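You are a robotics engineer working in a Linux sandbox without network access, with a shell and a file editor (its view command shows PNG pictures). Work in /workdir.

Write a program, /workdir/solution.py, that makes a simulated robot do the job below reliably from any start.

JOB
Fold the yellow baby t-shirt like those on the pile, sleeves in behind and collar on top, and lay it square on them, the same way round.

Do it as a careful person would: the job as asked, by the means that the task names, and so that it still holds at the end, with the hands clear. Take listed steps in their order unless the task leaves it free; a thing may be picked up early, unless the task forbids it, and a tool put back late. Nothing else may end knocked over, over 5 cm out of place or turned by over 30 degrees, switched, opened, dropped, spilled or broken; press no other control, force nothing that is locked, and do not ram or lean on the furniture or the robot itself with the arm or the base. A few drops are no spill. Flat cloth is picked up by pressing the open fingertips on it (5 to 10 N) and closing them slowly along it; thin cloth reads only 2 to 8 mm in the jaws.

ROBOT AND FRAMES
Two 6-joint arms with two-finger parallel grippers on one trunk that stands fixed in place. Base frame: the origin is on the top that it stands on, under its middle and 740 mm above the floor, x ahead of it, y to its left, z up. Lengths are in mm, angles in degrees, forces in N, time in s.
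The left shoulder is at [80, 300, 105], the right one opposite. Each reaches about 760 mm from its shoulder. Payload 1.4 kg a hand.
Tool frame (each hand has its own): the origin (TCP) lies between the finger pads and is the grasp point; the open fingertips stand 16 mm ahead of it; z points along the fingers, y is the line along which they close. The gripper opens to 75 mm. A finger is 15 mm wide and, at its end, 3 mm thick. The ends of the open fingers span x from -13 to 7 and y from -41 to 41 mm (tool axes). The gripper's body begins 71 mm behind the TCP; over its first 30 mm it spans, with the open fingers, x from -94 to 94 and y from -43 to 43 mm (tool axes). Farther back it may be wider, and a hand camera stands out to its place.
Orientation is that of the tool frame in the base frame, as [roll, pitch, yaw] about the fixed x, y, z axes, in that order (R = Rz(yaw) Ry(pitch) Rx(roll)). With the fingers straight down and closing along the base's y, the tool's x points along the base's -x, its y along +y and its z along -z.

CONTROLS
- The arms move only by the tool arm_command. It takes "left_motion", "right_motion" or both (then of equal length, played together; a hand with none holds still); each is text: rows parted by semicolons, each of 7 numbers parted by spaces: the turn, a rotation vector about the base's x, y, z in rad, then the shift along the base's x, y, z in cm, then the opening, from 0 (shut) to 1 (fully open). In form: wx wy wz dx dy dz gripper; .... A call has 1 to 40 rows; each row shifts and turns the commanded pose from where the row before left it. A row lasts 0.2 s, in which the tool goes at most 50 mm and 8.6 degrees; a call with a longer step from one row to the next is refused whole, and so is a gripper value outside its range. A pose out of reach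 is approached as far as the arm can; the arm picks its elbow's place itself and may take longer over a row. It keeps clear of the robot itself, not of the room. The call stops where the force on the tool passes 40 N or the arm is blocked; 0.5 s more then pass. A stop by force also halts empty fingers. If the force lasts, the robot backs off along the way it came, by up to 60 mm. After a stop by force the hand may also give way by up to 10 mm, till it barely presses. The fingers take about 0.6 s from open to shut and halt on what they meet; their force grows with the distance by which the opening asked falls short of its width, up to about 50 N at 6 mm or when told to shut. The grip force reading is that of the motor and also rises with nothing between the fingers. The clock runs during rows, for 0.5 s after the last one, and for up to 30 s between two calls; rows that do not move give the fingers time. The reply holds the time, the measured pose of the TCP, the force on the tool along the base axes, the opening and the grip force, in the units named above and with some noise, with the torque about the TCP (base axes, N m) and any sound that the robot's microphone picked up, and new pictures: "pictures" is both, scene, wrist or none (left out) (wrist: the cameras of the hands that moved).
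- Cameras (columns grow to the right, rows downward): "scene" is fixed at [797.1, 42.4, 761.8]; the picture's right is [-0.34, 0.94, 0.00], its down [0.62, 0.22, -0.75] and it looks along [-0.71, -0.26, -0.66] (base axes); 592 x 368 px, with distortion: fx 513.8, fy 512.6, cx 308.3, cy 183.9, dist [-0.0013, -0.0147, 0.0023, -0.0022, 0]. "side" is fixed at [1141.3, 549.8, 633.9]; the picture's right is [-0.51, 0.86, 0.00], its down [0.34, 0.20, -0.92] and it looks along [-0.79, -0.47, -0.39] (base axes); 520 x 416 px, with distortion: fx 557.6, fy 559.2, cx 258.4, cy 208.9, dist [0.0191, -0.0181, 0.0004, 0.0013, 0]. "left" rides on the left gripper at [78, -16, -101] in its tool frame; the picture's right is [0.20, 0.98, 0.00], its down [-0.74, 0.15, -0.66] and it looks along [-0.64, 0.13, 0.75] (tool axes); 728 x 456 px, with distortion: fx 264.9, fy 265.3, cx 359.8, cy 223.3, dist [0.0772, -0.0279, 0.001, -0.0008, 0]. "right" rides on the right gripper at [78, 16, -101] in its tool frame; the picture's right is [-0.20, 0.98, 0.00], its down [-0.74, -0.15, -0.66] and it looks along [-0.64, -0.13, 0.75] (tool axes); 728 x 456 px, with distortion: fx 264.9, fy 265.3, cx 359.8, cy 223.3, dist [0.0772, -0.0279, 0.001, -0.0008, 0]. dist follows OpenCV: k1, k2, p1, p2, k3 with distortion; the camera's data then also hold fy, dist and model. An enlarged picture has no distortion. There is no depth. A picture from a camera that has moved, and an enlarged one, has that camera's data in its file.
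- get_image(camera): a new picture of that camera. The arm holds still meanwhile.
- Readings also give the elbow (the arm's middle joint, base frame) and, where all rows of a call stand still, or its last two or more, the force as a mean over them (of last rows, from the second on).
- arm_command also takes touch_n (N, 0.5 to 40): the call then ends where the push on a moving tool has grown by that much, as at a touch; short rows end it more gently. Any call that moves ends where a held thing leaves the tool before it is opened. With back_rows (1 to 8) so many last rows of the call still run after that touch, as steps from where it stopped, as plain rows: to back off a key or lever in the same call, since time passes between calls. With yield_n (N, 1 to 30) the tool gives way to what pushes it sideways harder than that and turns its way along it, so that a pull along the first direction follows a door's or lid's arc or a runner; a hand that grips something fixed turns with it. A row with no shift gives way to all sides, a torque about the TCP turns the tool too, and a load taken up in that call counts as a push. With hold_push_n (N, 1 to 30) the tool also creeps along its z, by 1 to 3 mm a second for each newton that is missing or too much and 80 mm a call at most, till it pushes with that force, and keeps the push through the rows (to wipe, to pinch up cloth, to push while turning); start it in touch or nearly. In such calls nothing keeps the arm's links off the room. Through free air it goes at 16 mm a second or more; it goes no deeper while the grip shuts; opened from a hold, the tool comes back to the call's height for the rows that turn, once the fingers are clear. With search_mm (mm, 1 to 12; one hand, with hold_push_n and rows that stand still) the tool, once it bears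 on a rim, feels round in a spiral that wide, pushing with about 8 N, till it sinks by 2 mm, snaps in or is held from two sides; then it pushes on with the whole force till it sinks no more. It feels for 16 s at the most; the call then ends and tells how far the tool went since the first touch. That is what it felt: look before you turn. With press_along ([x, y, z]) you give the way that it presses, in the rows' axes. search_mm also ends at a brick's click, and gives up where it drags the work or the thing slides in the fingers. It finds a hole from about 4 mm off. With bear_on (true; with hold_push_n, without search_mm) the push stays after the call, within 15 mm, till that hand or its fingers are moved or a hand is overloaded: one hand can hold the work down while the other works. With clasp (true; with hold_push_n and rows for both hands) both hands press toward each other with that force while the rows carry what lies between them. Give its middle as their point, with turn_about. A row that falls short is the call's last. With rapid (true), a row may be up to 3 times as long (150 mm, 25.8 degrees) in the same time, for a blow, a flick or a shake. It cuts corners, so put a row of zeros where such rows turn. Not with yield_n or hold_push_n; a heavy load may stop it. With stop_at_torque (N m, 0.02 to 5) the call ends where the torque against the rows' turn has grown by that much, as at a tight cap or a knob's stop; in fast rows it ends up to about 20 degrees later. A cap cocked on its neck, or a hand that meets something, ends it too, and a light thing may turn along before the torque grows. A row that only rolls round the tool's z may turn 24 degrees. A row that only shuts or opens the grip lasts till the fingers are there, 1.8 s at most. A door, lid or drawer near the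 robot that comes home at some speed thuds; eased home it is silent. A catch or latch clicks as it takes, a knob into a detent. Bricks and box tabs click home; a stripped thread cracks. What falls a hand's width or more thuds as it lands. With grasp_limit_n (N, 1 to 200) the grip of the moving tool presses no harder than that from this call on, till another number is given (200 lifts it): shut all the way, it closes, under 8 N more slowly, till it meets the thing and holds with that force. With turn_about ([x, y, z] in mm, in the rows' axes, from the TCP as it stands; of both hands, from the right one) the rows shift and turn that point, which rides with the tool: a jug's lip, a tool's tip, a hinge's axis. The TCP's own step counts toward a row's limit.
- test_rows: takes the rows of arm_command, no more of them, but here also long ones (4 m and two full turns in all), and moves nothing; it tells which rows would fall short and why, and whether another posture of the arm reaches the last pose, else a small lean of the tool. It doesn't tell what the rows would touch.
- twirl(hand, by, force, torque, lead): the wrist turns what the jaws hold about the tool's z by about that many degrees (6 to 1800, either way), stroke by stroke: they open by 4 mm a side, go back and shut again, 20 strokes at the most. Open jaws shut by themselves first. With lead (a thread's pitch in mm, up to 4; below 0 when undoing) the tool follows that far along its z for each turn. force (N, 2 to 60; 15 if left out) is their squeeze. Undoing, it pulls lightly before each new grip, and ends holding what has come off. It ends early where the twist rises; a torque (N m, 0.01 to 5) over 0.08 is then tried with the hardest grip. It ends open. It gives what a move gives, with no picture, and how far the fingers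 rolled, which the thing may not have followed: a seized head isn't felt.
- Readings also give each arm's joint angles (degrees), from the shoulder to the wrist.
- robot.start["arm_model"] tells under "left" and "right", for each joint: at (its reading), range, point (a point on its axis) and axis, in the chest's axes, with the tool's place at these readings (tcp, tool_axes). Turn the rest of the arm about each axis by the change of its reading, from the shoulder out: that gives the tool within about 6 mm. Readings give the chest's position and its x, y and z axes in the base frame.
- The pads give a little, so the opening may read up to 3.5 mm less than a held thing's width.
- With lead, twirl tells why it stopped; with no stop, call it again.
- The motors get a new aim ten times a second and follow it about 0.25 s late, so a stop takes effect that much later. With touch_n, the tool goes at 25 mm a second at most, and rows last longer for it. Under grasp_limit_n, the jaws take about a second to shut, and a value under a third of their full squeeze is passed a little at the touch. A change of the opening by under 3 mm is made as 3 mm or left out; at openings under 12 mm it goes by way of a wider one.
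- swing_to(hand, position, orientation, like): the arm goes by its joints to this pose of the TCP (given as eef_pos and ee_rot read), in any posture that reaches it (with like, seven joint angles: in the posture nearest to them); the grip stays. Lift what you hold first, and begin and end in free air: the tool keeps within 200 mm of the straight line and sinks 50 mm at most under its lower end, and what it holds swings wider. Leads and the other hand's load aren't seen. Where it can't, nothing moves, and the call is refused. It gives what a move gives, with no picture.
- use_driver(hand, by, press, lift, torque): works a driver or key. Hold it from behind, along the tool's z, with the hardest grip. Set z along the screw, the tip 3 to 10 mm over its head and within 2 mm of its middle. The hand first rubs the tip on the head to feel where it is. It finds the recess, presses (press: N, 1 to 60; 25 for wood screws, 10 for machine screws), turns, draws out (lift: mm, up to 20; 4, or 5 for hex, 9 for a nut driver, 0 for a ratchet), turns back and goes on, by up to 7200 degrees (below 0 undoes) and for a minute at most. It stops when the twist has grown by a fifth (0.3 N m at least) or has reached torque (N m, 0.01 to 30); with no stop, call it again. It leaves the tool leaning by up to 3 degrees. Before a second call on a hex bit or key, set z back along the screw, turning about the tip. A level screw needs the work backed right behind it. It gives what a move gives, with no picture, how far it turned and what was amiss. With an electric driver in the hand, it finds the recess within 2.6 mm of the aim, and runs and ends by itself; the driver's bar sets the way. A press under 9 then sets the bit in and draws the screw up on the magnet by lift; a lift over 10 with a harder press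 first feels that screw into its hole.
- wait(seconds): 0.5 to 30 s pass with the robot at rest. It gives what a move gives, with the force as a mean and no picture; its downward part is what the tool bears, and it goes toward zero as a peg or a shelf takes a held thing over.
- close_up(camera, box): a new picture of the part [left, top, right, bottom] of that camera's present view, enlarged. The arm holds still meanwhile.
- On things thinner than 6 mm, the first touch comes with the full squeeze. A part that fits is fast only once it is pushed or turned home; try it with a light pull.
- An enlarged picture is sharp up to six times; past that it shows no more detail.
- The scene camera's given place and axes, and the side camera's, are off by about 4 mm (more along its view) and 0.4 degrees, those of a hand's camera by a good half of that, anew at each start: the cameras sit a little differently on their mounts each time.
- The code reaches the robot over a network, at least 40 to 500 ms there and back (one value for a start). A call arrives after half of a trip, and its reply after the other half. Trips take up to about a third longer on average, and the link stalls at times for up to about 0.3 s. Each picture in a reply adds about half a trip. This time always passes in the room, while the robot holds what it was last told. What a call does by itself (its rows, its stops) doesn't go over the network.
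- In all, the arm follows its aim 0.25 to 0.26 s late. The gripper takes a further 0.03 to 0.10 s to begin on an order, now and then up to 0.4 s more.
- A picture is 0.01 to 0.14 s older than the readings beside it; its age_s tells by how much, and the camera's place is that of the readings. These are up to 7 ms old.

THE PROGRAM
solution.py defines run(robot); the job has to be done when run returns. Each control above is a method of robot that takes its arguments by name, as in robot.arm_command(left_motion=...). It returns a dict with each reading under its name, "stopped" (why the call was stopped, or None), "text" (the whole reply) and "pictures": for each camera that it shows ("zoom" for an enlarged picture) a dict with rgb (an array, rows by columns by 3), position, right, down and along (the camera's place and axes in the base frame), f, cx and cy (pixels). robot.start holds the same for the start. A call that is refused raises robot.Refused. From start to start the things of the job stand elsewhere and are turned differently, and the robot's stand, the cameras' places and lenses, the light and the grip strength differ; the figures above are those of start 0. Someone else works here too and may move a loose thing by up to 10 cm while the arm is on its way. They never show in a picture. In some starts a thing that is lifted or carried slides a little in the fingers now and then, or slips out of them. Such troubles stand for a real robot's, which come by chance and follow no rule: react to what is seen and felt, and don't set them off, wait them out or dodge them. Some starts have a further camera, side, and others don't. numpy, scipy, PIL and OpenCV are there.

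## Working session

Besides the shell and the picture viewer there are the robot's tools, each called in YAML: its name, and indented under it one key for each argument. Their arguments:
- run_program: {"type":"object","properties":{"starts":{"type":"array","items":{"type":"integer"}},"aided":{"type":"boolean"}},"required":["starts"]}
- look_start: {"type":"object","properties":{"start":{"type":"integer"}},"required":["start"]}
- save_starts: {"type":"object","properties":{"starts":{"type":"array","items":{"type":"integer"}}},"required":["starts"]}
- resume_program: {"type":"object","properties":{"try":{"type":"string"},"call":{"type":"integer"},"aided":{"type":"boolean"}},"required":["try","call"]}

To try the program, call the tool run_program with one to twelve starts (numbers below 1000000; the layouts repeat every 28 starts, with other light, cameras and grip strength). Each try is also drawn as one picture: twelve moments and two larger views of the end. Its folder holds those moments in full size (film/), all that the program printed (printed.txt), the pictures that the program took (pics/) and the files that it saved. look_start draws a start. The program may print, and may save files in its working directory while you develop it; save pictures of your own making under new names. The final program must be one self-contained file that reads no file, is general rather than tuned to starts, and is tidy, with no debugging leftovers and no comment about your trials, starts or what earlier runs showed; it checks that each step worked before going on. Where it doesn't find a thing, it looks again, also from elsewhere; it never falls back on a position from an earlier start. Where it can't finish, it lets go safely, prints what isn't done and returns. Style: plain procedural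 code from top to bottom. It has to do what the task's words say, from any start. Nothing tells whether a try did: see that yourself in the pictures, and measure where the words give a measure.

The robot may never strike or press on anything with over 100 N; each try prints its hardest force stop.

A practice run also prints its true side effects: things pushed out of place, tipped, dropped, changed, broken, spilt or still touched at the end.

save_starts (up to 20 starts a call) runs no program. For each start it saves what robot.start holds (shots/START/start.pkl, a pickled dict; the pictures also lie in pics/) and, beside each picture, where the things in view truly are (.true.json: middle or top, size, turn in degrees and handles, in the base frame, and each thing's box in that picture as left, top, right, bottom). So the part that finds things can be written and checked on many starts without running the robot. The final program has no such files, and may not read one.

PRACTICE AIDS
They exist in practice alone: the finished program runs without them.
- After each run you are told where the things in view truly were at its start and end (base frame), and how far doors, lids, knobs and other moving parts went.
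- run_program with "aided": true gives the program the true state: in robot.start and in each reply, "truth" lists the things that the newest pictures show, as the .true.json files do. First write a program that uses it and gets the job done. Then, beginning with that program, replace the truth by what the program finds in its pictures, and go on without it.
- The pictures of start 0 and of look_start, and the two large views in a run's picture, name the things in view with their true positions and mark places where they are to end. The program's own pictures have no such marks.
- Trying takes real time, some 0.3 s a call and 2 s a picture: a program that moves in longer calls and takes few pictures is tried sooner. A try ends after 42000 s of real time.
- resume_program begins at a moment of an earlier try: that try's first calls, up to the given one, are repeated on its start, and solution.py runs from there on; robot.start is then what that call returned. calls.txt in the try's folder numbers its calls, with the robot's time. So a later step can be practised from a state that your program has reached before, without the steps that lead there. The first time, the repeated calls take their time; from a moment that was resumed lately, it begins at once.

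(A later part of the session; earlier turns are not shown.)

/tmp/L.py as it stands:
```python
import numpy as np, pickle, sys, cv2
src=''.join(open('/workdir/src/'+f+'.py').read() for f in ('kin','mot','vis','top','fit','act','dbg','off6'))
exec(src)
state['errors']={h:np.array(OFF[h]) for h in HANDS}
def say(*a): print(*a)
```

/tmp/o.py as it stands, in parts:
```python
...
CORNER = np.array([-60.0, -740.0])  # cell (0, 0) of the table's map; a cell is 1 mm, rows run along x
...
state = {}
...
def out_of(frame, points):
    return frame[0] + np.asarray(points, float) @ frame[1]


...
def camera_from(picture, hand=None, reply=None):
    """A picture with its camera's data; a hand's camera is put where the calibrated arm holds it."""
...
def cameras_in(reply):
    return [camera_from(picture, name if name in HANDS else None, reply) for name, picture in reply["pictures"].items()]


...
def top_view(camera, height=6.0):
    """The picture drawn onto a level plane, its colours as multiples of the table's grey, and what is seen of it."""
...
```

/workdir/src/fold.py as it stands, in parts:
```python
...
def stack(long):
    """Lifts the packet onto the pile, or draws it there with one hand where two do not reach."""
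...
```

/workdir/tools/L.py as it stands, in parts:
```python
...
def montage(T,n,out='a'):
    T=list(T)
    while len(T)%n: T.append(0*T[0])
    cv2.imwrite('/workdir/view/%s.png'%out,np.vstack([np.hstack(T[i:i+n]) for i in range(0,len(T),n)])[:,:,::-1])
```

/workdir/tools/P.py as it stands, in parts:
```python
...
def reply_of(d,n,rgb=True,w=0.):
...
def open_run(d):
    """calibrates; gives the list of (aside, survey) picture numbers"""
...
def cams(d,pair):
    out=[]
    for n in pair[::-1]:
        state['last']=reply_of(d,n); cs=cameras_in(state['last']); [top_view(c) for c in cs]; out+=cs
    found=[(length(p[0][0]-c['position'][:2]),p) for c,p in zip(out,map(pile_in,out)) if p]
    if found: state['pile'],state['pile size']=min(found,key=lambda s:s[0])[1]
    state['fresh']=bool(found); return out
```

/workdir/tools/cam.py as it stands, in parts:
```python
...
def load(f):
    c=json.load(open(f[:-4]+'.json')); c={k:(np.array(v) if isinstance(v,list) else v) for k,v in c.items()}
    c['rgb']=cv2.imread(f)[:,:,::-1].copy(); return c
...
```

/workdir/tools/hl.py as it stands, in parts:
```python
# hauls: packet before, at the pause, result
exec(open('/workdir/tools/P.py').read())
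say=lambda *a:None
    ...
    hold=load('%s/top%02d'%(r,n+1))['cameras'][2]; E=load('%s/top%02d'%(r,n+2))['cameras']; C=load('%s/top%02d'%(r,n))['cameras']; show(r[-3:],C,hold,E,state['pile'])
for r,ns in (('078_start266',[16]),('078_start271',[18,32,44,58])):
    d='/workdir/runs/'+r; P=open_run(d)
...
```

```bash
cd /workdir; time python3 tools/hl.py; cat tools/P.py; cat src/mot.py
```

```text
243 packet [391. -64.] 176 [179. 169.] centroid [88. -3.] collar [180. -12.] ends [-80.  75.] [-81.  86.] | pile 4 tip [-45.   5.] yaw 2 lean [ 18. -11.] | turn -5 end [-74.  11.] tip in packet -3.0
247 packet [400. -66.] 175 [169. 136.] centroid [80. -1.] collar [170.   1.] ends [-70.  66.] [-65.  67.] | pile -1 tip [-46.   4.] yaw 0 lean [19. -8.] | turn -10 end [-80.  19.] tip in packet -8.0
259 packet [387. -69.] 170 [170. 159.] centroid [81. -0.] collar [174.   8.] ends [-76.  75.] [-74.  81.] | pile 1 tip [-48.   9.] yaw 5 lean [18. -5.] | turn -4 end [-88.   7.] tip in packet 4.0
266 packet [381. -64.] 174 [154. 157.] centroid [76. -0.] collar [162.   5.] ends [-71.  64.] [-77.  79.] | pile 7 tip [-49.   3.] yaw 0 lean [17. -9.] | turn 1 end [-82.   9.] tip in packet -5.0
271 packet [388. -70.] 171 [174. 177.] centroid [88. -2.] collar [174.   1.] ends [-79.  74.] [-85.  88.] | pile 3 tip [-46.   6.] yaw 3 lean [ 19. -11.] | turn -9 end [-79.  16.] tip in packet -5.0
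271 packet [386. -65.] 172 [164. 142.] centroid [80. -1.] collar [166. -16.] ends [-68.  63.] [-68.  69.] | pile -4 tip [-49.   1.] yaw 2 lean [19. -7.] | turn -8 end [-104.    5.] tip in packet 4.0
271 packet [397. -66.] 176 [183. 150.] centroid [91. -1.] collar [186. -13.] ends [-67.  68.] [-65.  77.] | pile -5 tip [-49.   3.] yaw 3 lean [ 18. -11.] | turn -19 end [-79.  26.] tip in packet -12.0
271 packet [395. -63.] 172 [176. 145.] centroid [87. -1.] collar [183.  -2.] ends [-69.  70.] [-71.  74.] | pile -15 tip [-46.   1.] yaw 1 lean [19. -4.] | turn -10 end [-84.  14.] tip in packet -6.0
# loads the pictures of a run of the clean build
exec(open('/workdir/tools/L.py').read())
from PIL import Image
keep=zoom=keep_views=keep_cameras=lambda *a,**k:None
S0=pickle.load(open('/workdir/shots/0/start.pkl','rb')); MOUNT={}
def axes_of(p):
    u,_,v=np.linalg.svd(np.array([p['right'],p['down'],p['along']],float)); return u@v
for h in HANDS:
    p,a=reading(h,S0); c=S0['pictures'][h]; MOUNT[h]=a.T@(np.array(c['position'])-p), axes_of(c)@a
def reply_of(d,n,rgb=True,w=0.):
    r={'pictures':{}}
    for h in HANDS:
        f='%s/pics/%03d_%s'%(d,n,h)
        if not os.path.exists(f+'.json'): return None
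        c=json.load(open(f+'.json')); a=axes_of(c).T@MOUNT[h][1]
        if rgb: c['rgb']=np.array(Image.open(f+'.png').convert('RGB'))
        r['pictures'][h]=c; r[h+'_eef_pos']=np.array(c['position'])-a@MOUNT[h][0]; r[h+'_ee_rot']=Rotation.from_matrix(a).as_euler('xyz',degrees=True); r[h+'_width']=w
    return r
def open_run(d):
    """calibrates; gives the list of (aside, survey) picture numbers"""
    global views_from
    ns=[n for n in sorted({int(os.path.basename(f).split('_')[0]) for f in glob.glob(d+'/pics/*left.json')}) if n and reply_of(d,n,False)]
    state.update(grey={},farthest=FARTHEST); state.pop('pile',None); state['errors']={h:0*USUAL_ERRORS for h in HANDS}
    it=iter(ns)
    def views_from(*a): state['last']=reply_of(d,next(it)); return cameras_in(state['last'])
    if os.path.exists(d+'/cal.pkl'): state['errors']=pickle.load(open(d+'/cal.pkl','rb')); it=iter(ns[12:])
    else: calibrate(); pickle.dump(state['errors'],open(d+'/cal.pkl','wb'))
    find_table()
    def near(n,P):
        state['last']=reply_of(d,n,False); return max(np.abs(joints(h)-P[h]).max() for h in HANDS)<8
    return [(a,b) for a,b in zip(ns[13:],ns[14:]) if near(a,ASIDE) and near(b,SURVEY)]
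def cams(d,pair):
    out=[]
    for n in pair[::-1]:
        state['last']=reply_of(d,n); cs=cameras_in(state['last']); [top_view(c) for c in cs]; out+=cs
    found=[(length(p[0][0]-c['position'][:2]),p) for c,p in zip(out,map(pile_in,out)) if p]
    if found: state['pile'],state['pile size']=min(found,key=lambda s:s[0])[1]
    state['fresh']=bool(found); return out


# ---------------------------------------------------------------- moving

PARKED = {"left": np.array([25.0, -20.0, 75.0, 85.0, 0.0, -40.0]),
          "right": np.array([-25.0, -20.0, 75.0, 85.0, 0.0, 40.0])}
SURVEY = {"left": np.array([-27.0, 7.0, 33.0, 88.0, -30.0, -105.0]),
          "right": np.array([-6.0, -9.0, 63.0, 88.0, 52.0, 88.0])}
ASIDE = {"left": np.array([27.0, -32.0, 73.0, 92.0, -24.0, -105.0]),
         "right": np.array([-40.0, -18.0, 72.0, 90.0, -27.0, -105.0])}
OUTWARD = {"left": np.array([50.0, -23.0, 74.0, 92.0, -24.0, -63.0]),
           "right": np.array([-69.0, -23.0, 74.0, 92.0, 24.0, 63.0])}
JAW = 75.0
APART = 14.0  # the least gap between the two arms


def offset(hand, p, axes, sign):
    """The pose to which the joints' offsets (sign 1) or their reverse (sign -1) take this one."""
    q = joints_for(hand, p, axes)[0]
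    points, turns = arm_points(hand, np.array([q, q + sign * state["errors"][hand][JOINT_OFFSETS]]))
    return p + points[1, -1] - points[0, -1], turns[1] @ turns[0].T @ axes


def as_read(hand, p, axes):
    p, axes = offset(hand, p, axes, -1)
    return p - state["errors"][hand][FOOT_SHIFT], axes


def reading(hand, reply=None):
    reply = reply or state["last"]
    return (np.array(reply[hand + "_eef_pos"], float),
            Rotation.from_euler("xyz", reply[hand + "_ee_rot"], degrees=True).as_matrix())


def pose(hand, reply=None):
    p, axes = reading(hand, reply)
    return offset(hand, p + state["errors"][hand][FOOT_SHIFT], axes, 1)


def lag(hand):
    """From where the hand has come to rest to where it is commanded."""
    return state["aim"][hand][0] - reading(hand)[0]


def joints(hand):
    return joints_for(hand, *pose(hand))[0]


def width(hand):
    return state["last"][hand + "_width"]


def begin(robot):
    state.clear()
    state.update(robot=robot,
                 last=robot.start,  # the newest readings
                 farthest=FARTHEST,  # how far ahead the hands may go
                 apart=APART,  # how far apart the arms are to stay
                 clear=np.full(CELLS, 999.0),  # each cell's distance from the pile and the basket
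                 grey={},  # the table's colour in each hand's camera
                 held=[],  # where the hands have last let go of the shirt
                 least=np.inf,  # how far apart two corners have to lie for both hands to spread the shirt
                 moved=False,  # whether the last approach found the shirt moved
                 steps=0)  # how often the table has been looked over
    state["errors"] = {hand: 0.0 * USUAL_ERRORS for hand in HANDS}
    state["aim"] = {hand: reading(hand) for hand in HANDS}
    state["opening"] = {hand: JAW if width(hand) > 20 else 0.0 for hand in HANDS}


def send(rows, **options):
    """Plays each hand's rows of (turn, shift, opening); tells whether all of them ran."""
    text = {hand + "_motion": "; ".join(" ".join("%.4f" % v for v in [*turn, *(shift / 10.0), opening / JAW])
                                        for turn, shift, opening in steps) for hand, steps in rows.items()}
    reply = state["last"] = state["robot"].arm_command(**text, **options)
    state["apart"] += 1.5 * ("the other arm" in reply["text"])
    whole = not reply["stopped"] and "out of reach" not in reply["text"]
    for hand, steps in rows.items():
        p, axes = state["aim"][hand]
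        for turn, shift, opening in steps:
            p, axes = p + shift, Rotation.from_rotvec(turn).as_matrix() @ axes
        if "hold_push_n" in options:
            p = at(p, reading(hand)[0][2] - 5.0)
        state["aim"][hand] = (p, axes) if whole else reading(hand)
        state["opening"][hand] = opening if whole or width(hand) > 12.0 else 0.0
    log(rows, options, reply)
    return whole


def move(paths, speed=48.0, rest=0, pictures="none", **options):
    """Takes each hand through its (position, axes, opening); both reach their n-th one together."""
    turn_step = 0.0029 * max(speed, 50.0)
    now = dict(state["aim"])
    rows = {hand: [] for hand in paths}
    for goals in zip(*paths.values()):
        legs = {}
        for hand, (p, axes, opening) in zip(paths, goals):
            p, axes = as_read(hand, p, axes)
            legs[hand] = turn_between(now[hand][1], axes), p - now[hand][0], opening
            now[hand] = p, axes
        count = max(max(length(turn) / turn_step, length(shift) / speed) for turn, shift, _ in legs.values())
        count = max(1, int(np.ceil(count)))
        for hand, (turn, shift, opening) in legs.items():
            rows[hand] += [(turn / count, shift / count, opening)] * count
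    for steps in rows.values():
        steps += [(np.zeros(3), np.zeros(3), steps[-1][2])] * rest
    total = len(next(iter(rows.values())))
    if speed > 50.0:
        options["rapid"] = True
    return all(send({hand: steps[first:first + 40] for hand, steps in rows.items()},
                    pictures=pictures if first + 40 >= total else "none", **options) for first in range(0, total, 40))


def sweep(stations):
    """The joint angles of both arms in small steps through these stations."""
    steps = {hand: [] for hand in HANDS}
    for start, end in zip(stations, stations[1:]):
        longest = 0.0
        for hand in HANDS:
            points, axes = arm_points(hand, np.linspace(start[hand], end[hand], 9))
            turns = Rotation.from_matrix(axes[1:] @ np.swapaxes(axes[:-1], 1, 2)).magnitude()
            longest = max(longest, 8 * length(np.diff(points[:, -1], axis=0)).max() / 85.0, 8 * turns.max() / 0.24)
        for hand in HANDS:
            steps[hand] += list(np.linspace(start[hand], end[hand], int(longest) + 2)[1:])
    return {hand: np.array(q) for hand, q in steps.items()}


def swing_path(goals):
    """A way for both arms to these joint angles (a hand with none stays) that keeps them clear of each other."""
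    start = {hand: joints(hand) for hand in HANDS}
    end = {**start, **goals}
    detours = [[], *([{**start, hand: end[hand]}] for hand in HANDS), *([{**start, hand: PARKED[hand]},
               {**end, hand: PARKED[hand]}] for hand in HANDS), [PARKED]]
    found = []
    for detour in detours:
        steps = sweep([start, *detour, end])
        apart = gaps(*(arm_balls(hand, steps[hand]) for hand in HANDS)).min(-1)
        found.append((min(apart.min() - min(apart[-1], APART + 6.0), 0.0), -len(apart), steps))
    steps = max(found, key=lambda way: way[:2])[2]
    return {hand: [(points[-1], axes) for points, axes in zip(*arm_points(hand, steps[hand]))] for hand in HANDS}


def swing(goals, opening=0.0, **options):
    """Moves the arms through free air to these joint angles, and sets the opening at the end."""
    for attempt in range(4):
        paths = {hand: [(*step, opening if i >= len(path) - 3 else state["opening"][hand])
                        for i, step in enumerate(path)]
                 for hand, path in swing_path(goals).items()}
        if move(paths, speed=100.0, **options):
            return
        for hand in HANDS:
            points, axes = arm_points(hand, joints(hand) + [7.0 * SIDE[hand], -1.5 * attempt, -2.0, 0.0, 0.0, 0.0])
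            move({hand: [(points[-1], axes, JAW / 2)]})
    raise Failed("the arms do not get to where they are sent")
real	0m14.610s
user	0m11.647s
sys	0m1.726s
```

View /workdir/view/a.png

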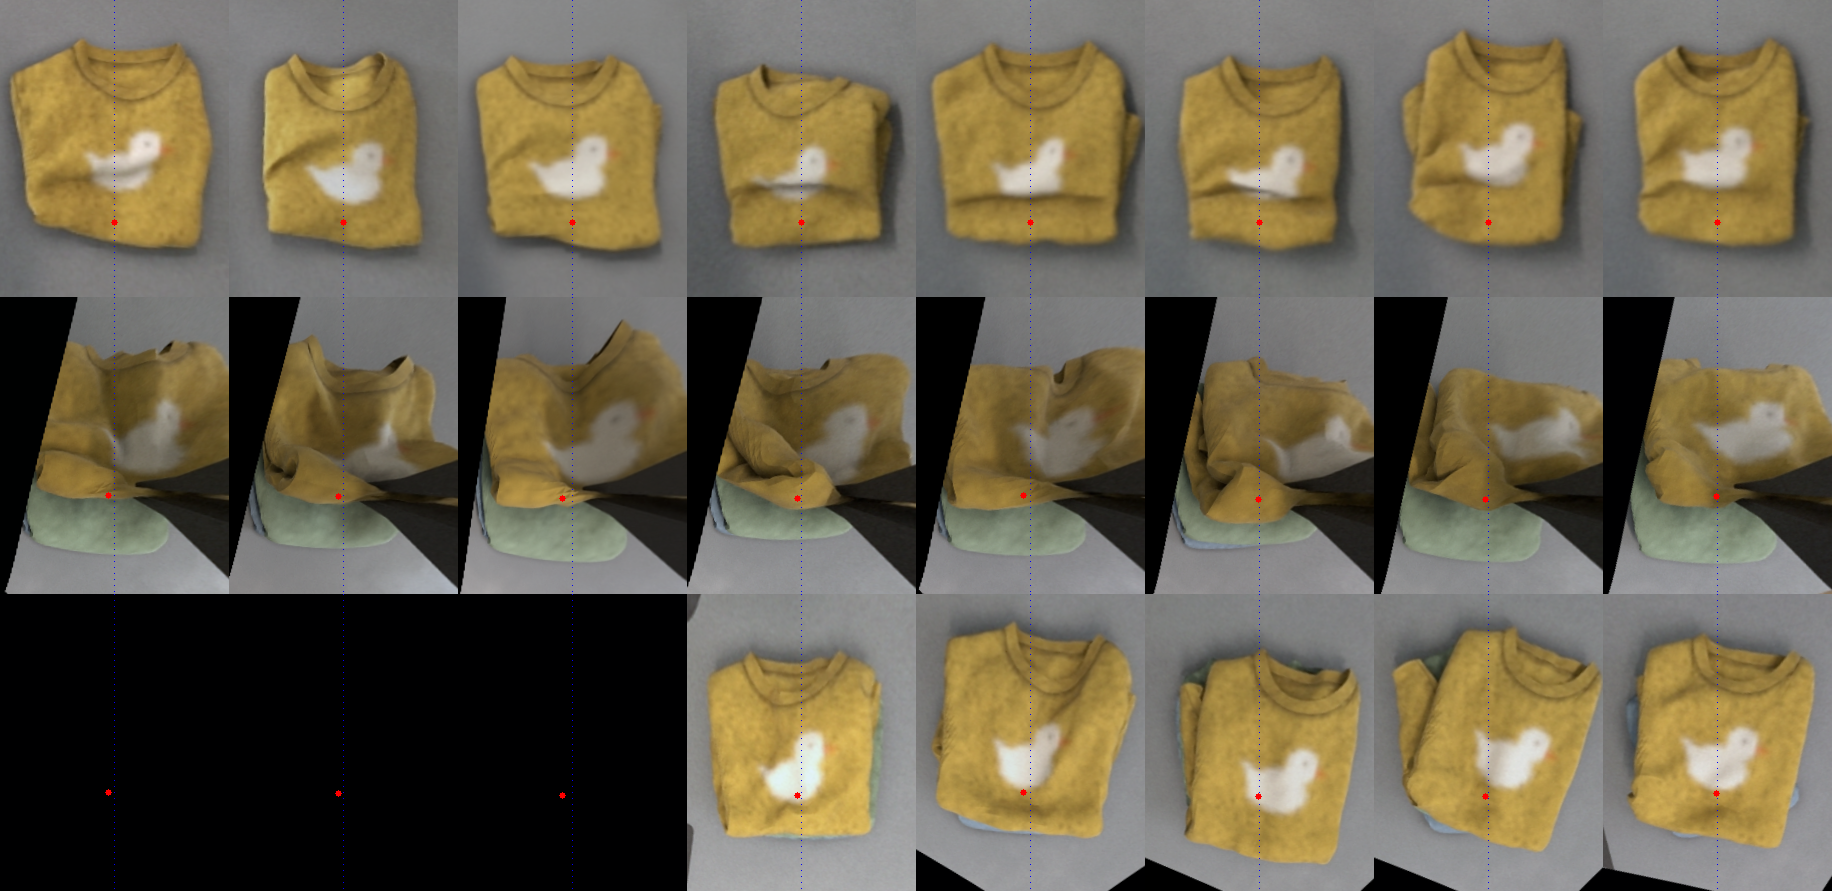

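```bash
cd /workdir; cat tools/mkres.py; cat src/e33.py src/e34.py src/e35.py; wc -l runs/078_start271/calls.txt; sed -n 1,5p runs/078_start271/calls.txt | cut -c1-200
```

```text
# mkres.py RUN/topNN ... : writes src/res.py with the states of these moments, for resumed experiments
exec(open('/workdir/tools/L.py').read())
S={}
for a in sys.argv[1:]:
    D=load(a); s=D['state']; d='/workdir/runs/'+a.split('/')[0]
    S[float(D['time'])]=({h:e.round(3).tolist() for h,e in s['errors'].items()},{c['hand']:c['grey'].tolist() for c in D['cameras']},float(s['edge']),float(s['farthest']),s['pile'][0].tolist(),float(heading(s['pile'][1][0])),s['pile size'].tolist())
    print(a,[l.strip() for l in open(d+'/calls.txt') if l.split()[1:2]==['%.1f'%D['time']]])
open('/workdir/src/res.py','w').write('''
RESUMES = %r
def resume(robot):
    begin(robot); note(robot.start)
    errors, grey, edge, farthest, xy, way, size = RESUMES[min(RESUMES, key=lambda t: abs(t - robot.start['time_s']))]
    state['errors'] = {h: np.array(e) for h, e in errors.items()}
    state['grey'] = {h: np.array(e) for h, e in grey.items()}
    state.update(edge=edge, farthest=farthest, pile=frame_at(xy, way)); state['pile size'] = np.array(size)
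'''%S)

def carry_to_pile(plan, ways, pause, least):
    carry(plan, 0, 11, pictures="scene"); say("AT", into(state["pile"], pose("right")[0][:2]), state["piles"])
    for i in (11, 12):
        carry(plan, i, i + 1, pictures="both"); say("AT", into(state["pile"], pose("right")[0][:2]), state["piles"])
    (p, axes, o), p0 = paths_of(plan, stops_of(plan, 13, 14))["right"][-1], pose("right")[0]
    for s in (0.25, 0.5, 0.75, 1.0):
        move({"right": [(p0 + s * (p - p0), axes, o)]}, pictures="both"); say("AT", into(state["pile"], pose("right")[0][:2]), state["piles"])
    if pile_has_moved(least):
        plan = replanned(plan, ways(state["pile"])) or plan
        move(paths_of(plan, stops_of(plan, 0, pause)[-1:]), rest=3, pictures="both"); say("AT", state["piles"])
    return plan

def run(robot):
    resume(robot)
    with suppress(Rumpled):
        stack(166.0)
    say("END", state["piles"])

plain_carry = carry_to_pile
def carry_to_pile(plan, ways, pause, least):
    if pause == 3: return plain_carry(plan, ways, pause, least)
    def tell(): say("AT", into(state["pile"], pose("right")[0][:2]), state.get("piles"))
    carry(plan, 0, 12, pictures="wrist"); tell()
    carry(plan, 12, 13, pictures="wrist"); tell()
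    (p, axes, o), (p0, axes0, _) = paths_of(plan, stops_of(plan, 13, 14))["right"][-1], paths_of(plan, stops_of(plan, 12, 13))["right"][-1]
    for s in (0.4, 0.7, 1.0):
        move({"right": [(p0 + s * (p - p0), Rotation.from_rotvec(s * turn_between(axes0, axes)).as_matrix() @ axes0, o)]}, pictures="wrist"); tell()
    if pile_has_moved(least):
        plan = replanned(plan, ways(state["pile"])) or plan
        move(paths_of(plan, stops_of(plan, 0, pause)[-1:]), rest=3, pictures="wrist"); tell()
    return plan

def run(robot):
    resume(robot)
    cameras, mask = find_things(); frame = flat_frame(mask, hem_in(mask, []))
    with suppress(Rumpled):
        for side in SIDES:
            mask, frame = placed(mask, frame, edges_of(mask, frame, 1.0).max() + 35.0 * (side > 0))
            fold_side(mask, frame, side, list(ROWS))
            mask, frame = followed(mask, frame, -side)
        keep(None, mask); zoom(at(points_of(mask).mean(0), 15), 300)
    say("END", time.time() - T0)
549 runs/078_start271/calls.txt
1 2.6 s arm_command
2 4.5 s arm_command
3 8.6 s arm_command
4 11.3 s arm_command
5 13.6 s arm_command
```

```bash
cd /workdir; cat > tools/hl2.py <<'E'
# every picture between the packet's look and the result's look
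exec(open('/workdir/tools/P.py').read())
say=lambda *a:None
def crop(rgb,frame,H=135,k=1.0,t=''):
    uv=np.stack(np.meshgrid(np.arange(H,-H,-1/k),np.arange(H*.9,-H*.9,-1/k),indexing='ij'),-1); q=(out_of(frame,uv)-CORNER).astype(np.float32)
    im=cv2.remap(np.clip(rgb*120,0,255).astype(np.uint8),q[...,1],q[...,0],cv2.INTER_LINEAR); im[::6,im.shape[1]//2]=(0,0,255)
    cv2.rectangle(im,(int((H*.9-80)*k),int((H-88)*k)),(int((H*.9+80)*k),int((H+83)*k)),(0,0,255),1); cv2.putText(im,t,(2,14),0,.5,(255,0,0),1)
    return im
for r,ns in (('078_start266',[16]),('078_start271',[18,32,44,58])):
    d='/workdir/runs/'+r; P=open_run(d)
    for n in ns:
        print(r,n,P[n-2],P[n-1],[os.path.basename(f)[:-4] for k in range(P[n-2][1]+1,P[n-1][0]) for f in sorted(glob.glob('%s/pics/%03d_*.png'%(d,k)))])
E
python3 tools/hl2.py; grep -h -E "SQUARE|pile now" runs/076_start243/log.txt runs/076_start247/log.txt runs/077_start259/log.txt; grep -l SQUARE runs/*/log.txt; cat tools/L.py; cat src/vis.py | sed -n 1,70p
```

```text
078_start266 16 (175, 176) (188, 189) ['177_left', '177_right', '183_scene', '184_left', '185_right']
078_start271 18 (201, 202) (220, 221) ['203_left', '203_right', '209_scene', '210_left', '211_right', '215_left', '215_right']
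078_start271 32 (344, 345) (357, 358) ['346_left', '346_right', '352_scene', '353_left', '354_right']
078_start271 44 (449, 450) (468, 469) ['452_left', '452_right', '457_scene', '458_left', '459_right', '463_left', '463_right']
078_start271 58 (588, 589) (607, 608) ['590_left', '590_right', '596_scene', '597_left', '598_right', '602_left', '602_right']
  pile now [ 117. -527.] -0.11 {1: [121, -539, -92], 0: [131, -536, -89]}
SQUARE 14.75 4.14
  pile now [  85. -519.] 5.72 {1: [100, -519, -91], 0: [96, -516, -93]}
SQUARE 9.12 5.4
  pile now [  96. -556.] 8.17 {1: [102, -558, -95], 0: [116, -556, -93]}
SQUARE 20.93 4.47
runs/072_start203/log.txt
runs/072_start210/log.txt
runs/072_start215/log.txt
runs/072_start219/log.txt
runs/072_start231/log.txt
runs/076_start243/log.txt
runs/076_start247/log.txt
runs/077_start259/log.txt
import numpy as np, pickle, sys, cv2, glob, json, os
exec(''.join(open('/workdir/src/'+f+'.py').read() for f in ('kin','mot','vis','top','fit','act','fold','dbg','off6')))
state['errors']={h:np.array(OFF[h]) for h in HANDS}
state.update(apart=14., steps=0, edge=485., farthest=725., least=300., pile=frame_at((291,194),182), held=[], grey={}, clear=np.full(CELLS,999.)); state['pile size']=np.array([160.,150])
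def say(*a): print(*[round(float(x), 2) if isinstance(x, (float, np.floating)) else x for x in a])
def load(name):
    D=pickle.load(open(glob.glob('/workdir/runs/'+name+'*.pkl')[0],'rb')); state.update(D.get('state',{})); state['cameras']=D['cameras']; [c.setdefault('hidden',own_hand_mask(c)) for c in D['cameras']]
    if 'taken' in D: state['clear']=distance_to(np.unpackbits(D['taken']).reshape(CELLS)>0)
    return D
def montage(T,n,out='a'):
    T=list(T)
    while len(T)%n: T.append(0*T[0])
    cv2.imwrite('/workdir/view/%s.png'%out,np.vstack([np.hstack(T[i:i+n]) for i in range(0,len(T),n)])[:,:,::-1])

# ---------------------------------------------------------------- cameras

def camera_from(picture, hand=None, reply=None):
    """A picture with its camera's data; a hand's camera is put where the calibrated arm holds it."""
    left, _, right = np.linalg.svd(np.array([picture["right"], picture["down"], picture["along"]], float))
    f = float(picture["f"])
    camera = dict(rgb=picture["rgb"], position=np.array(picture["position"], float), axes=left @ right, hand=hand,
                  lens=np.array([[f, 0, picture["cx"]], [0, picture.get("fy", f), picture["cy"]], [0, 0, 1.0]]),
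                  dist=np.array(picture.get("dist", np.zeros(5)), float))
    if hand:
        p, axes = reading(hand, reply)
        true_p, true_axes = pose(hand, reply)
        errors = state["errors"][hand]
        turn = true_axes @ Rotation.from_rotvec(errors[CAMERA_TURN], degrees=True).as_matrix() @ axes.T
        camera.update(position=true_p + true_axes @ (axes.T @ (camera["position"] - p) + errors[CAMERA_SHIFT]),
                      axes=camera["axes"] @ turn.T, tool=(true_p, true_axes),
                      opening=(reply or state["last"])[hand + "_width"])
    return camera


def look(name):
    return camera_from(state["robot"].get_image(camera=name)["pictures"][name], name if name in HANDS else None)


def project(camera, points):
    local = (np.asarray(points, float) - camera["position"]) @ camera["axes"].T
    depth = np.maximum(local[..., 2], 1e-3)
    x, y = local[..., 0] / depth, local[..., 1] / depth
    k1, k2, p1, p2 = camera["dist"][:4]
    r2 = x * x + y * y
    scale = 1 + k1 * r2 + k2 * r2 * r2
    lens = camera["lens"]
    u = lens[0, 0] * (x * scale + 2 * p1 * x * y + p2 * (r2 + 2 * x * x)) + lens[0, 2]
    v = lens[1, 1] * (y * scale + p1 * (r2 + 2 * y * y) + 2 * p2 * x * y) + lens[1, 2]
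    return np.where(((depth > 1) & (r2 < 3.0))[..., None], np.stack([u, v], -1), -1e4)


def own_hand_mask(camera):
    """The pixels in which a hand's camera sees its own gripper."""
    mask = np.zeros(camera["rgb"].shape[:2], np.uint8)
    if camera["hand"]:
        p, axes = camera["tool"]
        half = camera["opening"] / 2.0
        parts = [[(x, y, -62.0) for x in (-90.0, 4.0) for y in (-56.0 - half / 3, 56.0 + half / 3)]
                 + [(x, y, -90.0) for x in (-20.0, 2.0) for y in (-50.0, 50.0)]]
        for side in (-1.0, 1.0):
            parts.append([(x, side * (half + y), z) for x, y, z in
                          ((9, -1, 18), (9, 4, 18), (-14, -1, 18), (-14, 4, 18), (10, -1, -55), (10, 32, -55),
                           (-60, -1, -70), (-60, 32, -70), (10, 9, -8))])
        for part in parts:
            pixels = project(camera, p + np.array(part) @ axes.T)
            cv2.fillConvexPoly(mask, cv2.convexHull(pixels[pixels[:, 0] > -5e3].astype(np.int32)), 1)
    return cv2.dilate(mask, disc(5)) > 0


def cameras_in(reply):
    return [camera_from(picture, name if name in HANDS else None, reply) for name, picture in reply["pictures"].items()]


def views_from(goals, opening=0.0):
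    """The hands' pictures at these joint angles. At rest in free air the readings also refine the commanded poses."""
    swing(goals, opening, rest=2, pictures="wrist")
    for hand, (p, axes) in state["aim"].items():
        half_turn = Rotation.from_rotvec(turn_between(axes, reading(hand)[1]) / 2).as_matrix()
        state["aim"][hand] = p - lag(hand) / 2, half_turn @ axes
    return cameras_in(state["last"])


def disc(radius):
```

```bash
cd /workdir; python3 - <<'E'
s=open('tools/hl2.py').read()
s=s[:s.index("for r,ns in")]+'''
d='/workdir/runs/078_start271'; P=open_run(d); R=[]
for n,ks,kq in ((18,209,215),(32,352,None),(44,457,463),(58,596,602)):
    C=cams(d,P[n-2]); pile=state['pile']; R.append(crop(top_view(C[3],30)[0],pile,t='before'))
    c=json.load(open('%s/pics/%03d_scene.json'%(d,ks))); c['rgb']=np.array(Image.open('%s/pics/%03d_scene.png'%(d,ks)).convert('RGB')); c=camera_from(c); R.append(crop(top_view(c,55)[0],pile,t='scene held'))
    if kq:
        state['last']=reply_of(d,kq); c=cameras_in(state['last'])[1]; R.append(crop(top_view(c,30)[0],pile,t='before push z30')); R.append(crop(top_view(c,60)[0],pile,t='before push z60'))
    else: R+=[0*R[0]]*2
    E=cams(d,P[n-1]); R.append(crop(top_view(E[3],45)[0],pile,t='result'))
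    if n<58: E=cams(d,P[n]); R.append(crop(top_view(E[3],30)[0],pile,t='after removal'))
    else: R.append(0*R[0])
montage(R,6)
'''
open('tools/hl2.py','w').write(s)
E
python3 tools/hl2.py
```

```text
(no output)
```

View /workdir/view/a.png

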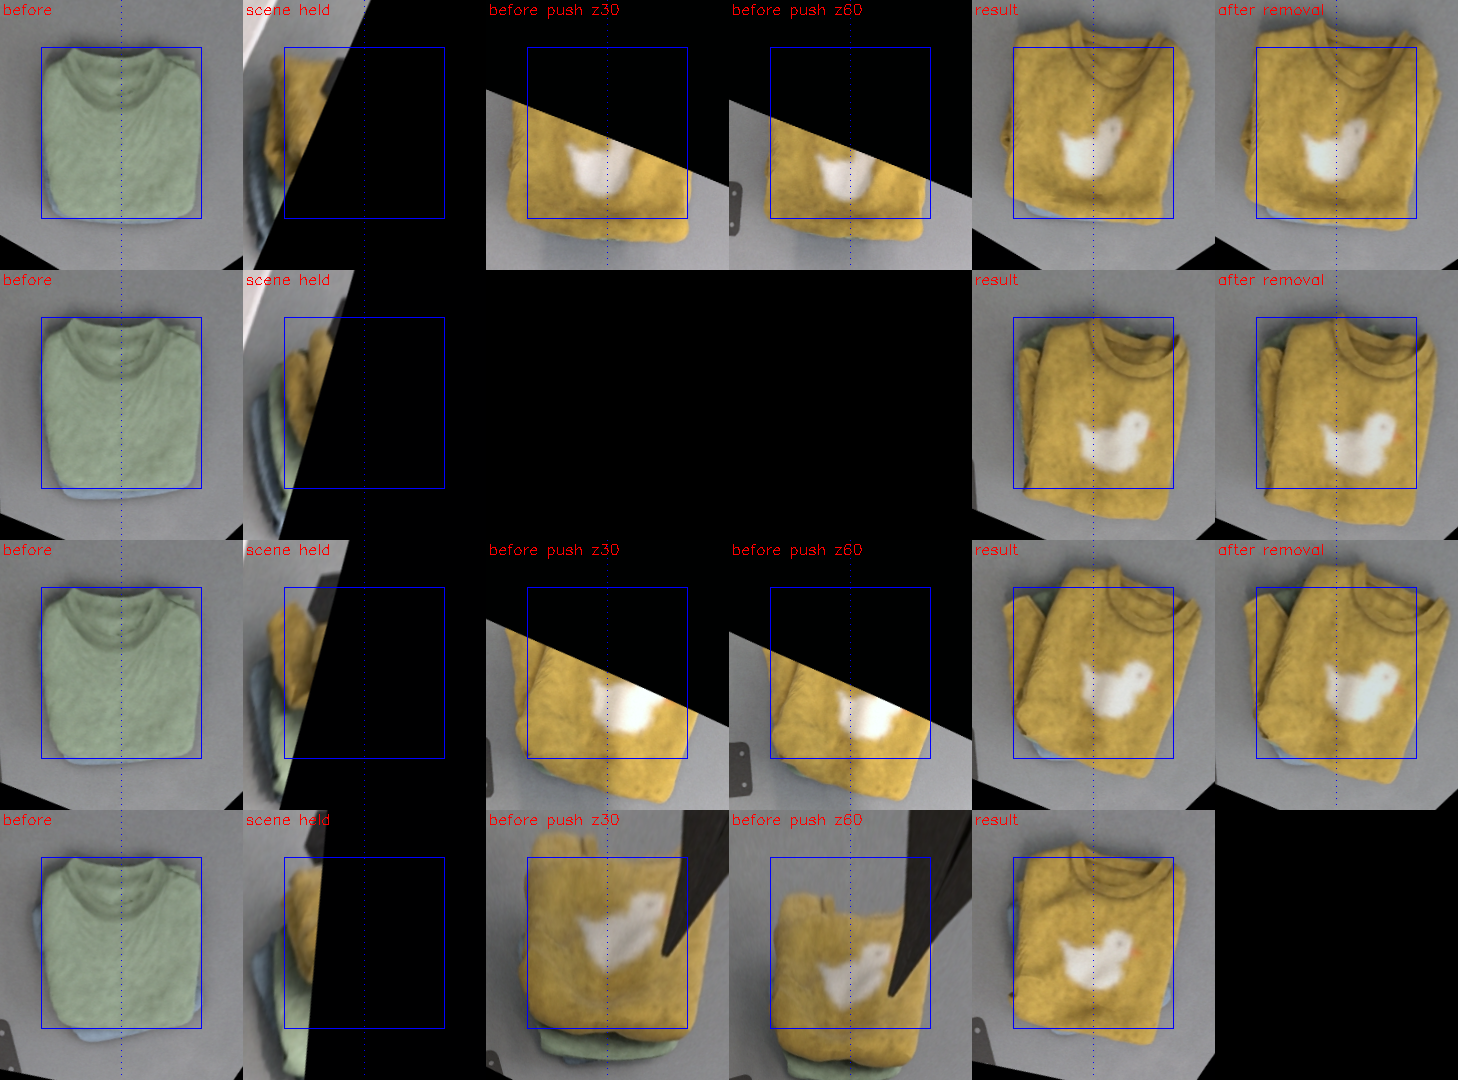

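```bash
cd /workdir; cat src/kin.py
```

```text
"""Folds the yellow baby t-shirt and lays it on the pile.

The arms calibrate their cameras, spread the shirt out face down, turn its sides with the sleeves and then its hem
onto the back, turn the packet over and lay it on the pile. The table is looked over after every step, and a shirt
that has not come out neat is spread out and folded anew. Lengths are in mm, angles in degrees.
"""
import itertools
from contextlib import suppress
from functools import partial

import cv2
import numpy as np
from scipy import ndimage
from scipy.interpolate import CubicHermiteSpline
from scipy.linalg import block_diag
from scipy.optimize import least_squares, minimize
from scipy.spatial.transform import Rotation

HANDS = ("left", "right")
SIDE = {"left": 1.0, "right": -1.0}
UP = np.array([0.0, 0.0, 1.0])
CORNER = np.array([-60.0, -740.0])  # cell (0, 0) of the table's map; a cell is 1 mm, rows run along x
CELLS = (700, 1200)
state = {}


class Failed(Exception):
    """The job cannot be finished."""


class Rumpled(Exception):
    """The shirt has to be spread out and folded anew."""


# ---------------------------------------------------------------- geometry

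def rot(axis, degrees):
    angle = np.radians(degrees)
    i = "xyz".index(axis)
    j, k = (i + 1) % 3, (i + 2) % 3
    matrix = np.zeros(np.shape(angle) + (3, 3))
    matrix[..., i, i] = 1.0
    matrix[..., j, j] = matrix[..., k, k] = np.cos(angle)
    matrix[..., k, j], matrix[..., j, k] = np.sin(angle), -np.sin(angle)
    return matrix


def length(v):
    return np.linalg.norm(v, axis=-1)


def unit(v):
    return np.asarray(v, float) / np.maximum(length(v), 1e-9)[..., None]


def heading(v):
    return np.degrees(np.arctan2(np.asarray(v)[..., 1], np.asarray(v)[..., 0]))


def toward(degrees):
    return np.stack([np.cos(np.radians(degrees)), np.sin(np.radians(degrees))], -1)


def wrap(degrees):
    return (degrees + 180.0) % 360.0 - 180.0


def at(xy, z):
    return np.array([xy[0], xy[1], z], float)


def turn_between(a, b):
    return Rotation.from_matrix(b @ a.T).as_rotvec()


def frame_at(origin, degrees):
    """A level frame: its origin, and its two axes as rows."""
    return np.asarray(origin, float), toward(np.array([degrees, degrees + 90.0]))


def out_of(frame, points):
    return frame[0] + np.asarray(points, float) @ frame[1]


def into(frame, points):
    return (np.asarray(points, float) - frame[0]) @ frame[1].T


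# ---------------------------------------------------------------- the arms

UPPER_ARM, FOREARM, WRIST, HAND = 264.0, 252.2, 73.3, np.array([42.5, 0.0, 167.2])
JOINT_LOW = np.array([-145.0, -85.0, 8.0, -72.0, -85.0, -115.0])
JOINT_HIGH = np.array([145.0, 115.0, 158.0, 99.5, 85.0, 115.0])
FINGERTIPS = np.array([-3.0, 0.0, 16.0])  # the middle between them, in the tool's frame
HAND_BALLS = np.array([(-14, 0, -11, 14), (-52, 38, -70, 12), (-52, -38, -70, 12), (-88, 42, -100, 14),
                       (-90, -36, -78, 14), (-80, 0, -88, 18), (-4, 34, -62, 12), (-4, -34, -62, 12),
                       (88, -20, -112, 19), (35, -12, -112, 12), (-45, 0, -95, 40), (-45, 0, -150, 37),
                       (-47, 0, -195, 37)], float)  # x, y, z and radius
MAST = np.linspace([0.0, 0.0, 20.0], [0.0, 0.0, 740.0], 19), np.r_[68.0, 52.0, np.full(17, 27.0)]
THINGS_HEIGHT = 48.0
FARTHEST = 575.0  # unless the table is seen to end, a wall may stand beyond this
# How an arm and its camera differ from what the readings tell, and the usual sizes of these errors.
JOINT_OFFSETS, FOOT_SHIFT, CAMERA_TURN, CAMERA_SHIFT = slice(0, 6), slice(6, 9), slice(9, 12), slice(12, 15)
USUAL_ERRORS = np.array([0.5, 1.0, 1.0, 4.0, 2.0, 4.0, 15.0, 5.0, 5.0, 0.3, 0.3, 0.3, 3.0, 3.0, 3.0])


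def arm_base(hand):
    return np.array([60.0, 300.0 * SIDE[hand], 105.0]) + state["errors"][hand][FOOT_SHIFT]


def bearing(hand, point):
    return heading(np.asarray(point)[..., :2] - arm_base(hand)[:2])


def tool_axes(yaw, tilt=(0.0, 0.0)):
    """Fingers down and turned by yaw, then tilted toward the level vector tilt by its length in degrees."""
    way = heading(tilt)
    return rot("z", way) @ rot("y", -length(tilt)) @ rot("z", yaw - way) @ np.diag([-1.0, 1.0, -1.0])


def joints_for(hand, p, axes):
    """Joint angles (between the links) of poses, and their margins to the limits in degrees."""
    c = p - axes @ HAND - arm_base(hand)
    azimuth = heading(c)
    local = rot("z", -azimuth) @ axes
    sideways = np.degrees(np.arcsin(np.clip(local[..., 1, 2], -1, 1)))
    pitch = np.degrees(np.arctan2(local[..., 0, 2], local[..., 2, 2])) % 360.0
    roll = heading((rot("x", sideways) @ rot("y", -pitch) @ local)[..., 0])
    r = length(c[..., :2]) - 20.0 - WRIST * np.sin(np.radians(pitch))
    z = c[..., 2] - WRIST * np.cos(np.radians(pitch))
    span = np.hypot(r, z)
    bend = np.arccos(np.clip((span ** 2 - UPPER_ARM ** 2 - FOREARM ** 2) / (2 * UPPER_ARM * FOREARM), -1, 1))
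    shoulder = np.degrees(np.arctan2(r, z) - np.arctan2(FOREARM * np.sin(bend), UPPER_ARM + FOREARM * np.cos(bend)))
    bend = np.degrees(bend)
    q = np.stack([azimuth, shoulder, bend, pitch - shoulder - bend, sideways, roll], -1)
    read = q - state["errors"][hand][JOINT_OFFSETS]
    spare = (UPPER_ARM + FOREARM - span[..., None]) / 2.0 - 4.0
    return q, np.concatenate([np.minimum(read - JOINT_LOW, JOINT_HIGH - read), spare], -1)


def arm_points(hand, q):
    """Shoulder, elbow, wrist, hand's root and TCP, and the tool's axes, at these joint angles."""
    plane, pitches = rot("z", q[..., 0]), np.cumsum(q[..., 1:4], -1)
    points = [arm_base(hand) + plane[..., 0] * 20.0]
    for i, link in enumerate((UPPER_ARM, FOREARM, WRIST)):
        points.append(points[-1] + link * (plane @ rot("y", pitches[..., i]))[..., 2])
    axes = plane @ rot("y", pitches[..., 2]) @ rot("x", -q[..., 4]) @ rot("z", q[..., 5])
    return np.stack(points + [points[-1] + axes @ HAND], -2), axes


def arm_balls(hand, q):
    """Centres and radii of balls that cover an arm: 9 up to the elbow, 8 from there to the wrist, then the hand's."""
    points, axes = arm_points(hand, q)
    shoulder, elbow, wrist, root, tcp = np.moveaxis(points, -2, 0)
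    plane = rot("z", q[..., 0])
    foot = np.broadcast_to(arm_base(hand) - 90.0 * UP, shoulder.shape)
    bracket = wrist - 240.0 * (plane @ rot("y", q[..., 1:3].sum(-1) + 13.0))[..., 2]
    motor = root - 72.0 * (plane @ rot("y", q[..., 1:4].sum(-1)))[..., 0]
    links = [np.linspace(a, b, count, axis=-2) for a, b, count in (
        (foot, (foot + shoulder) / 2, 2), (shoulder, elbow, 7), (bracket, wrist, 7), (motor, motor, 1))]
    own = tcp[..., None, :] + (HAND_BALLS[:, :3] * [1.0, SIDE[hand], 1.0]) @ np.swapaxes(axes, -1, -2)
    radii = np.r_[45.0, 48.0, 60.0, np.full(5, 44.0), 58.0, 56.0, np.full(5, 42.0), 52.0, 46.0, HAND_BALLS[:, 3]]
    return np.concatenate(links + [own], -2), radii


def gaps(a, b):
    """How far each ball of a is from the nearest one of b."""
    squares = (a[0] ** 2).sum(-1)[..., None] + (b[0] ** 2).sum(-1)[..., None, :]
    squares -= 2.0 * a[0] @ np.swapaxes(b[0], -1, -2)
    return (np.sqrt(np.abs(squares)) - b[1]).min(-1) - a[1]


def clear_of_things(points):
    """How far these points are from the pile and the basket."""
    cells = np.moveaxis(points[..., :2] - CORNER, -1, 0)
    level = ndimage.map_coordinates(state["clear"], cells, order=1, mode="nearest")
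    return np.hypot(level, np.maximum(points[..., 2] - THINGS_HEIGHT, 0.0))


def room_for(hand, p, axes):
    """How freely the arm holds these poses (its joints' margins, its gaps to itself and to the room), and its balls."""
    q, margins = joints_for(hand, p, axes)
    centres, radii = arm_balls(hand, q)
    own = gaps((centres[..., 17:, :], radii[17:]), (centres[..., :7, :], radii[:7])).min(-1)
    mast = gaps((centres[..., 8:, :], radii[8:]), MAST).min(-1)
    body = centres[..., 18:, :]
    table = (np.min([body[..., 2], state["farthest"] - body[..., 0], clear_of_things(body)], 0) - radii[18:]).min(-1)
    return np.concatenate([margins, np.stack([own - 10.0, mast, table], -1) / 2.0 - 5.0], -1), (centres, radii)


def tcp_for(tips, axes, opening=0.0):
    """The TCP that puts the fingertips' middle over these points, and the lowest tip at their height."""
    p = tips - axes @ FINGERTIPS
    p[..., 2] += 10.0 * np.abs(axes[..., 2, 0]) + (opening / 2.0 + 2.0) * np.abs(axes[..., 2, 1])
    return p
```

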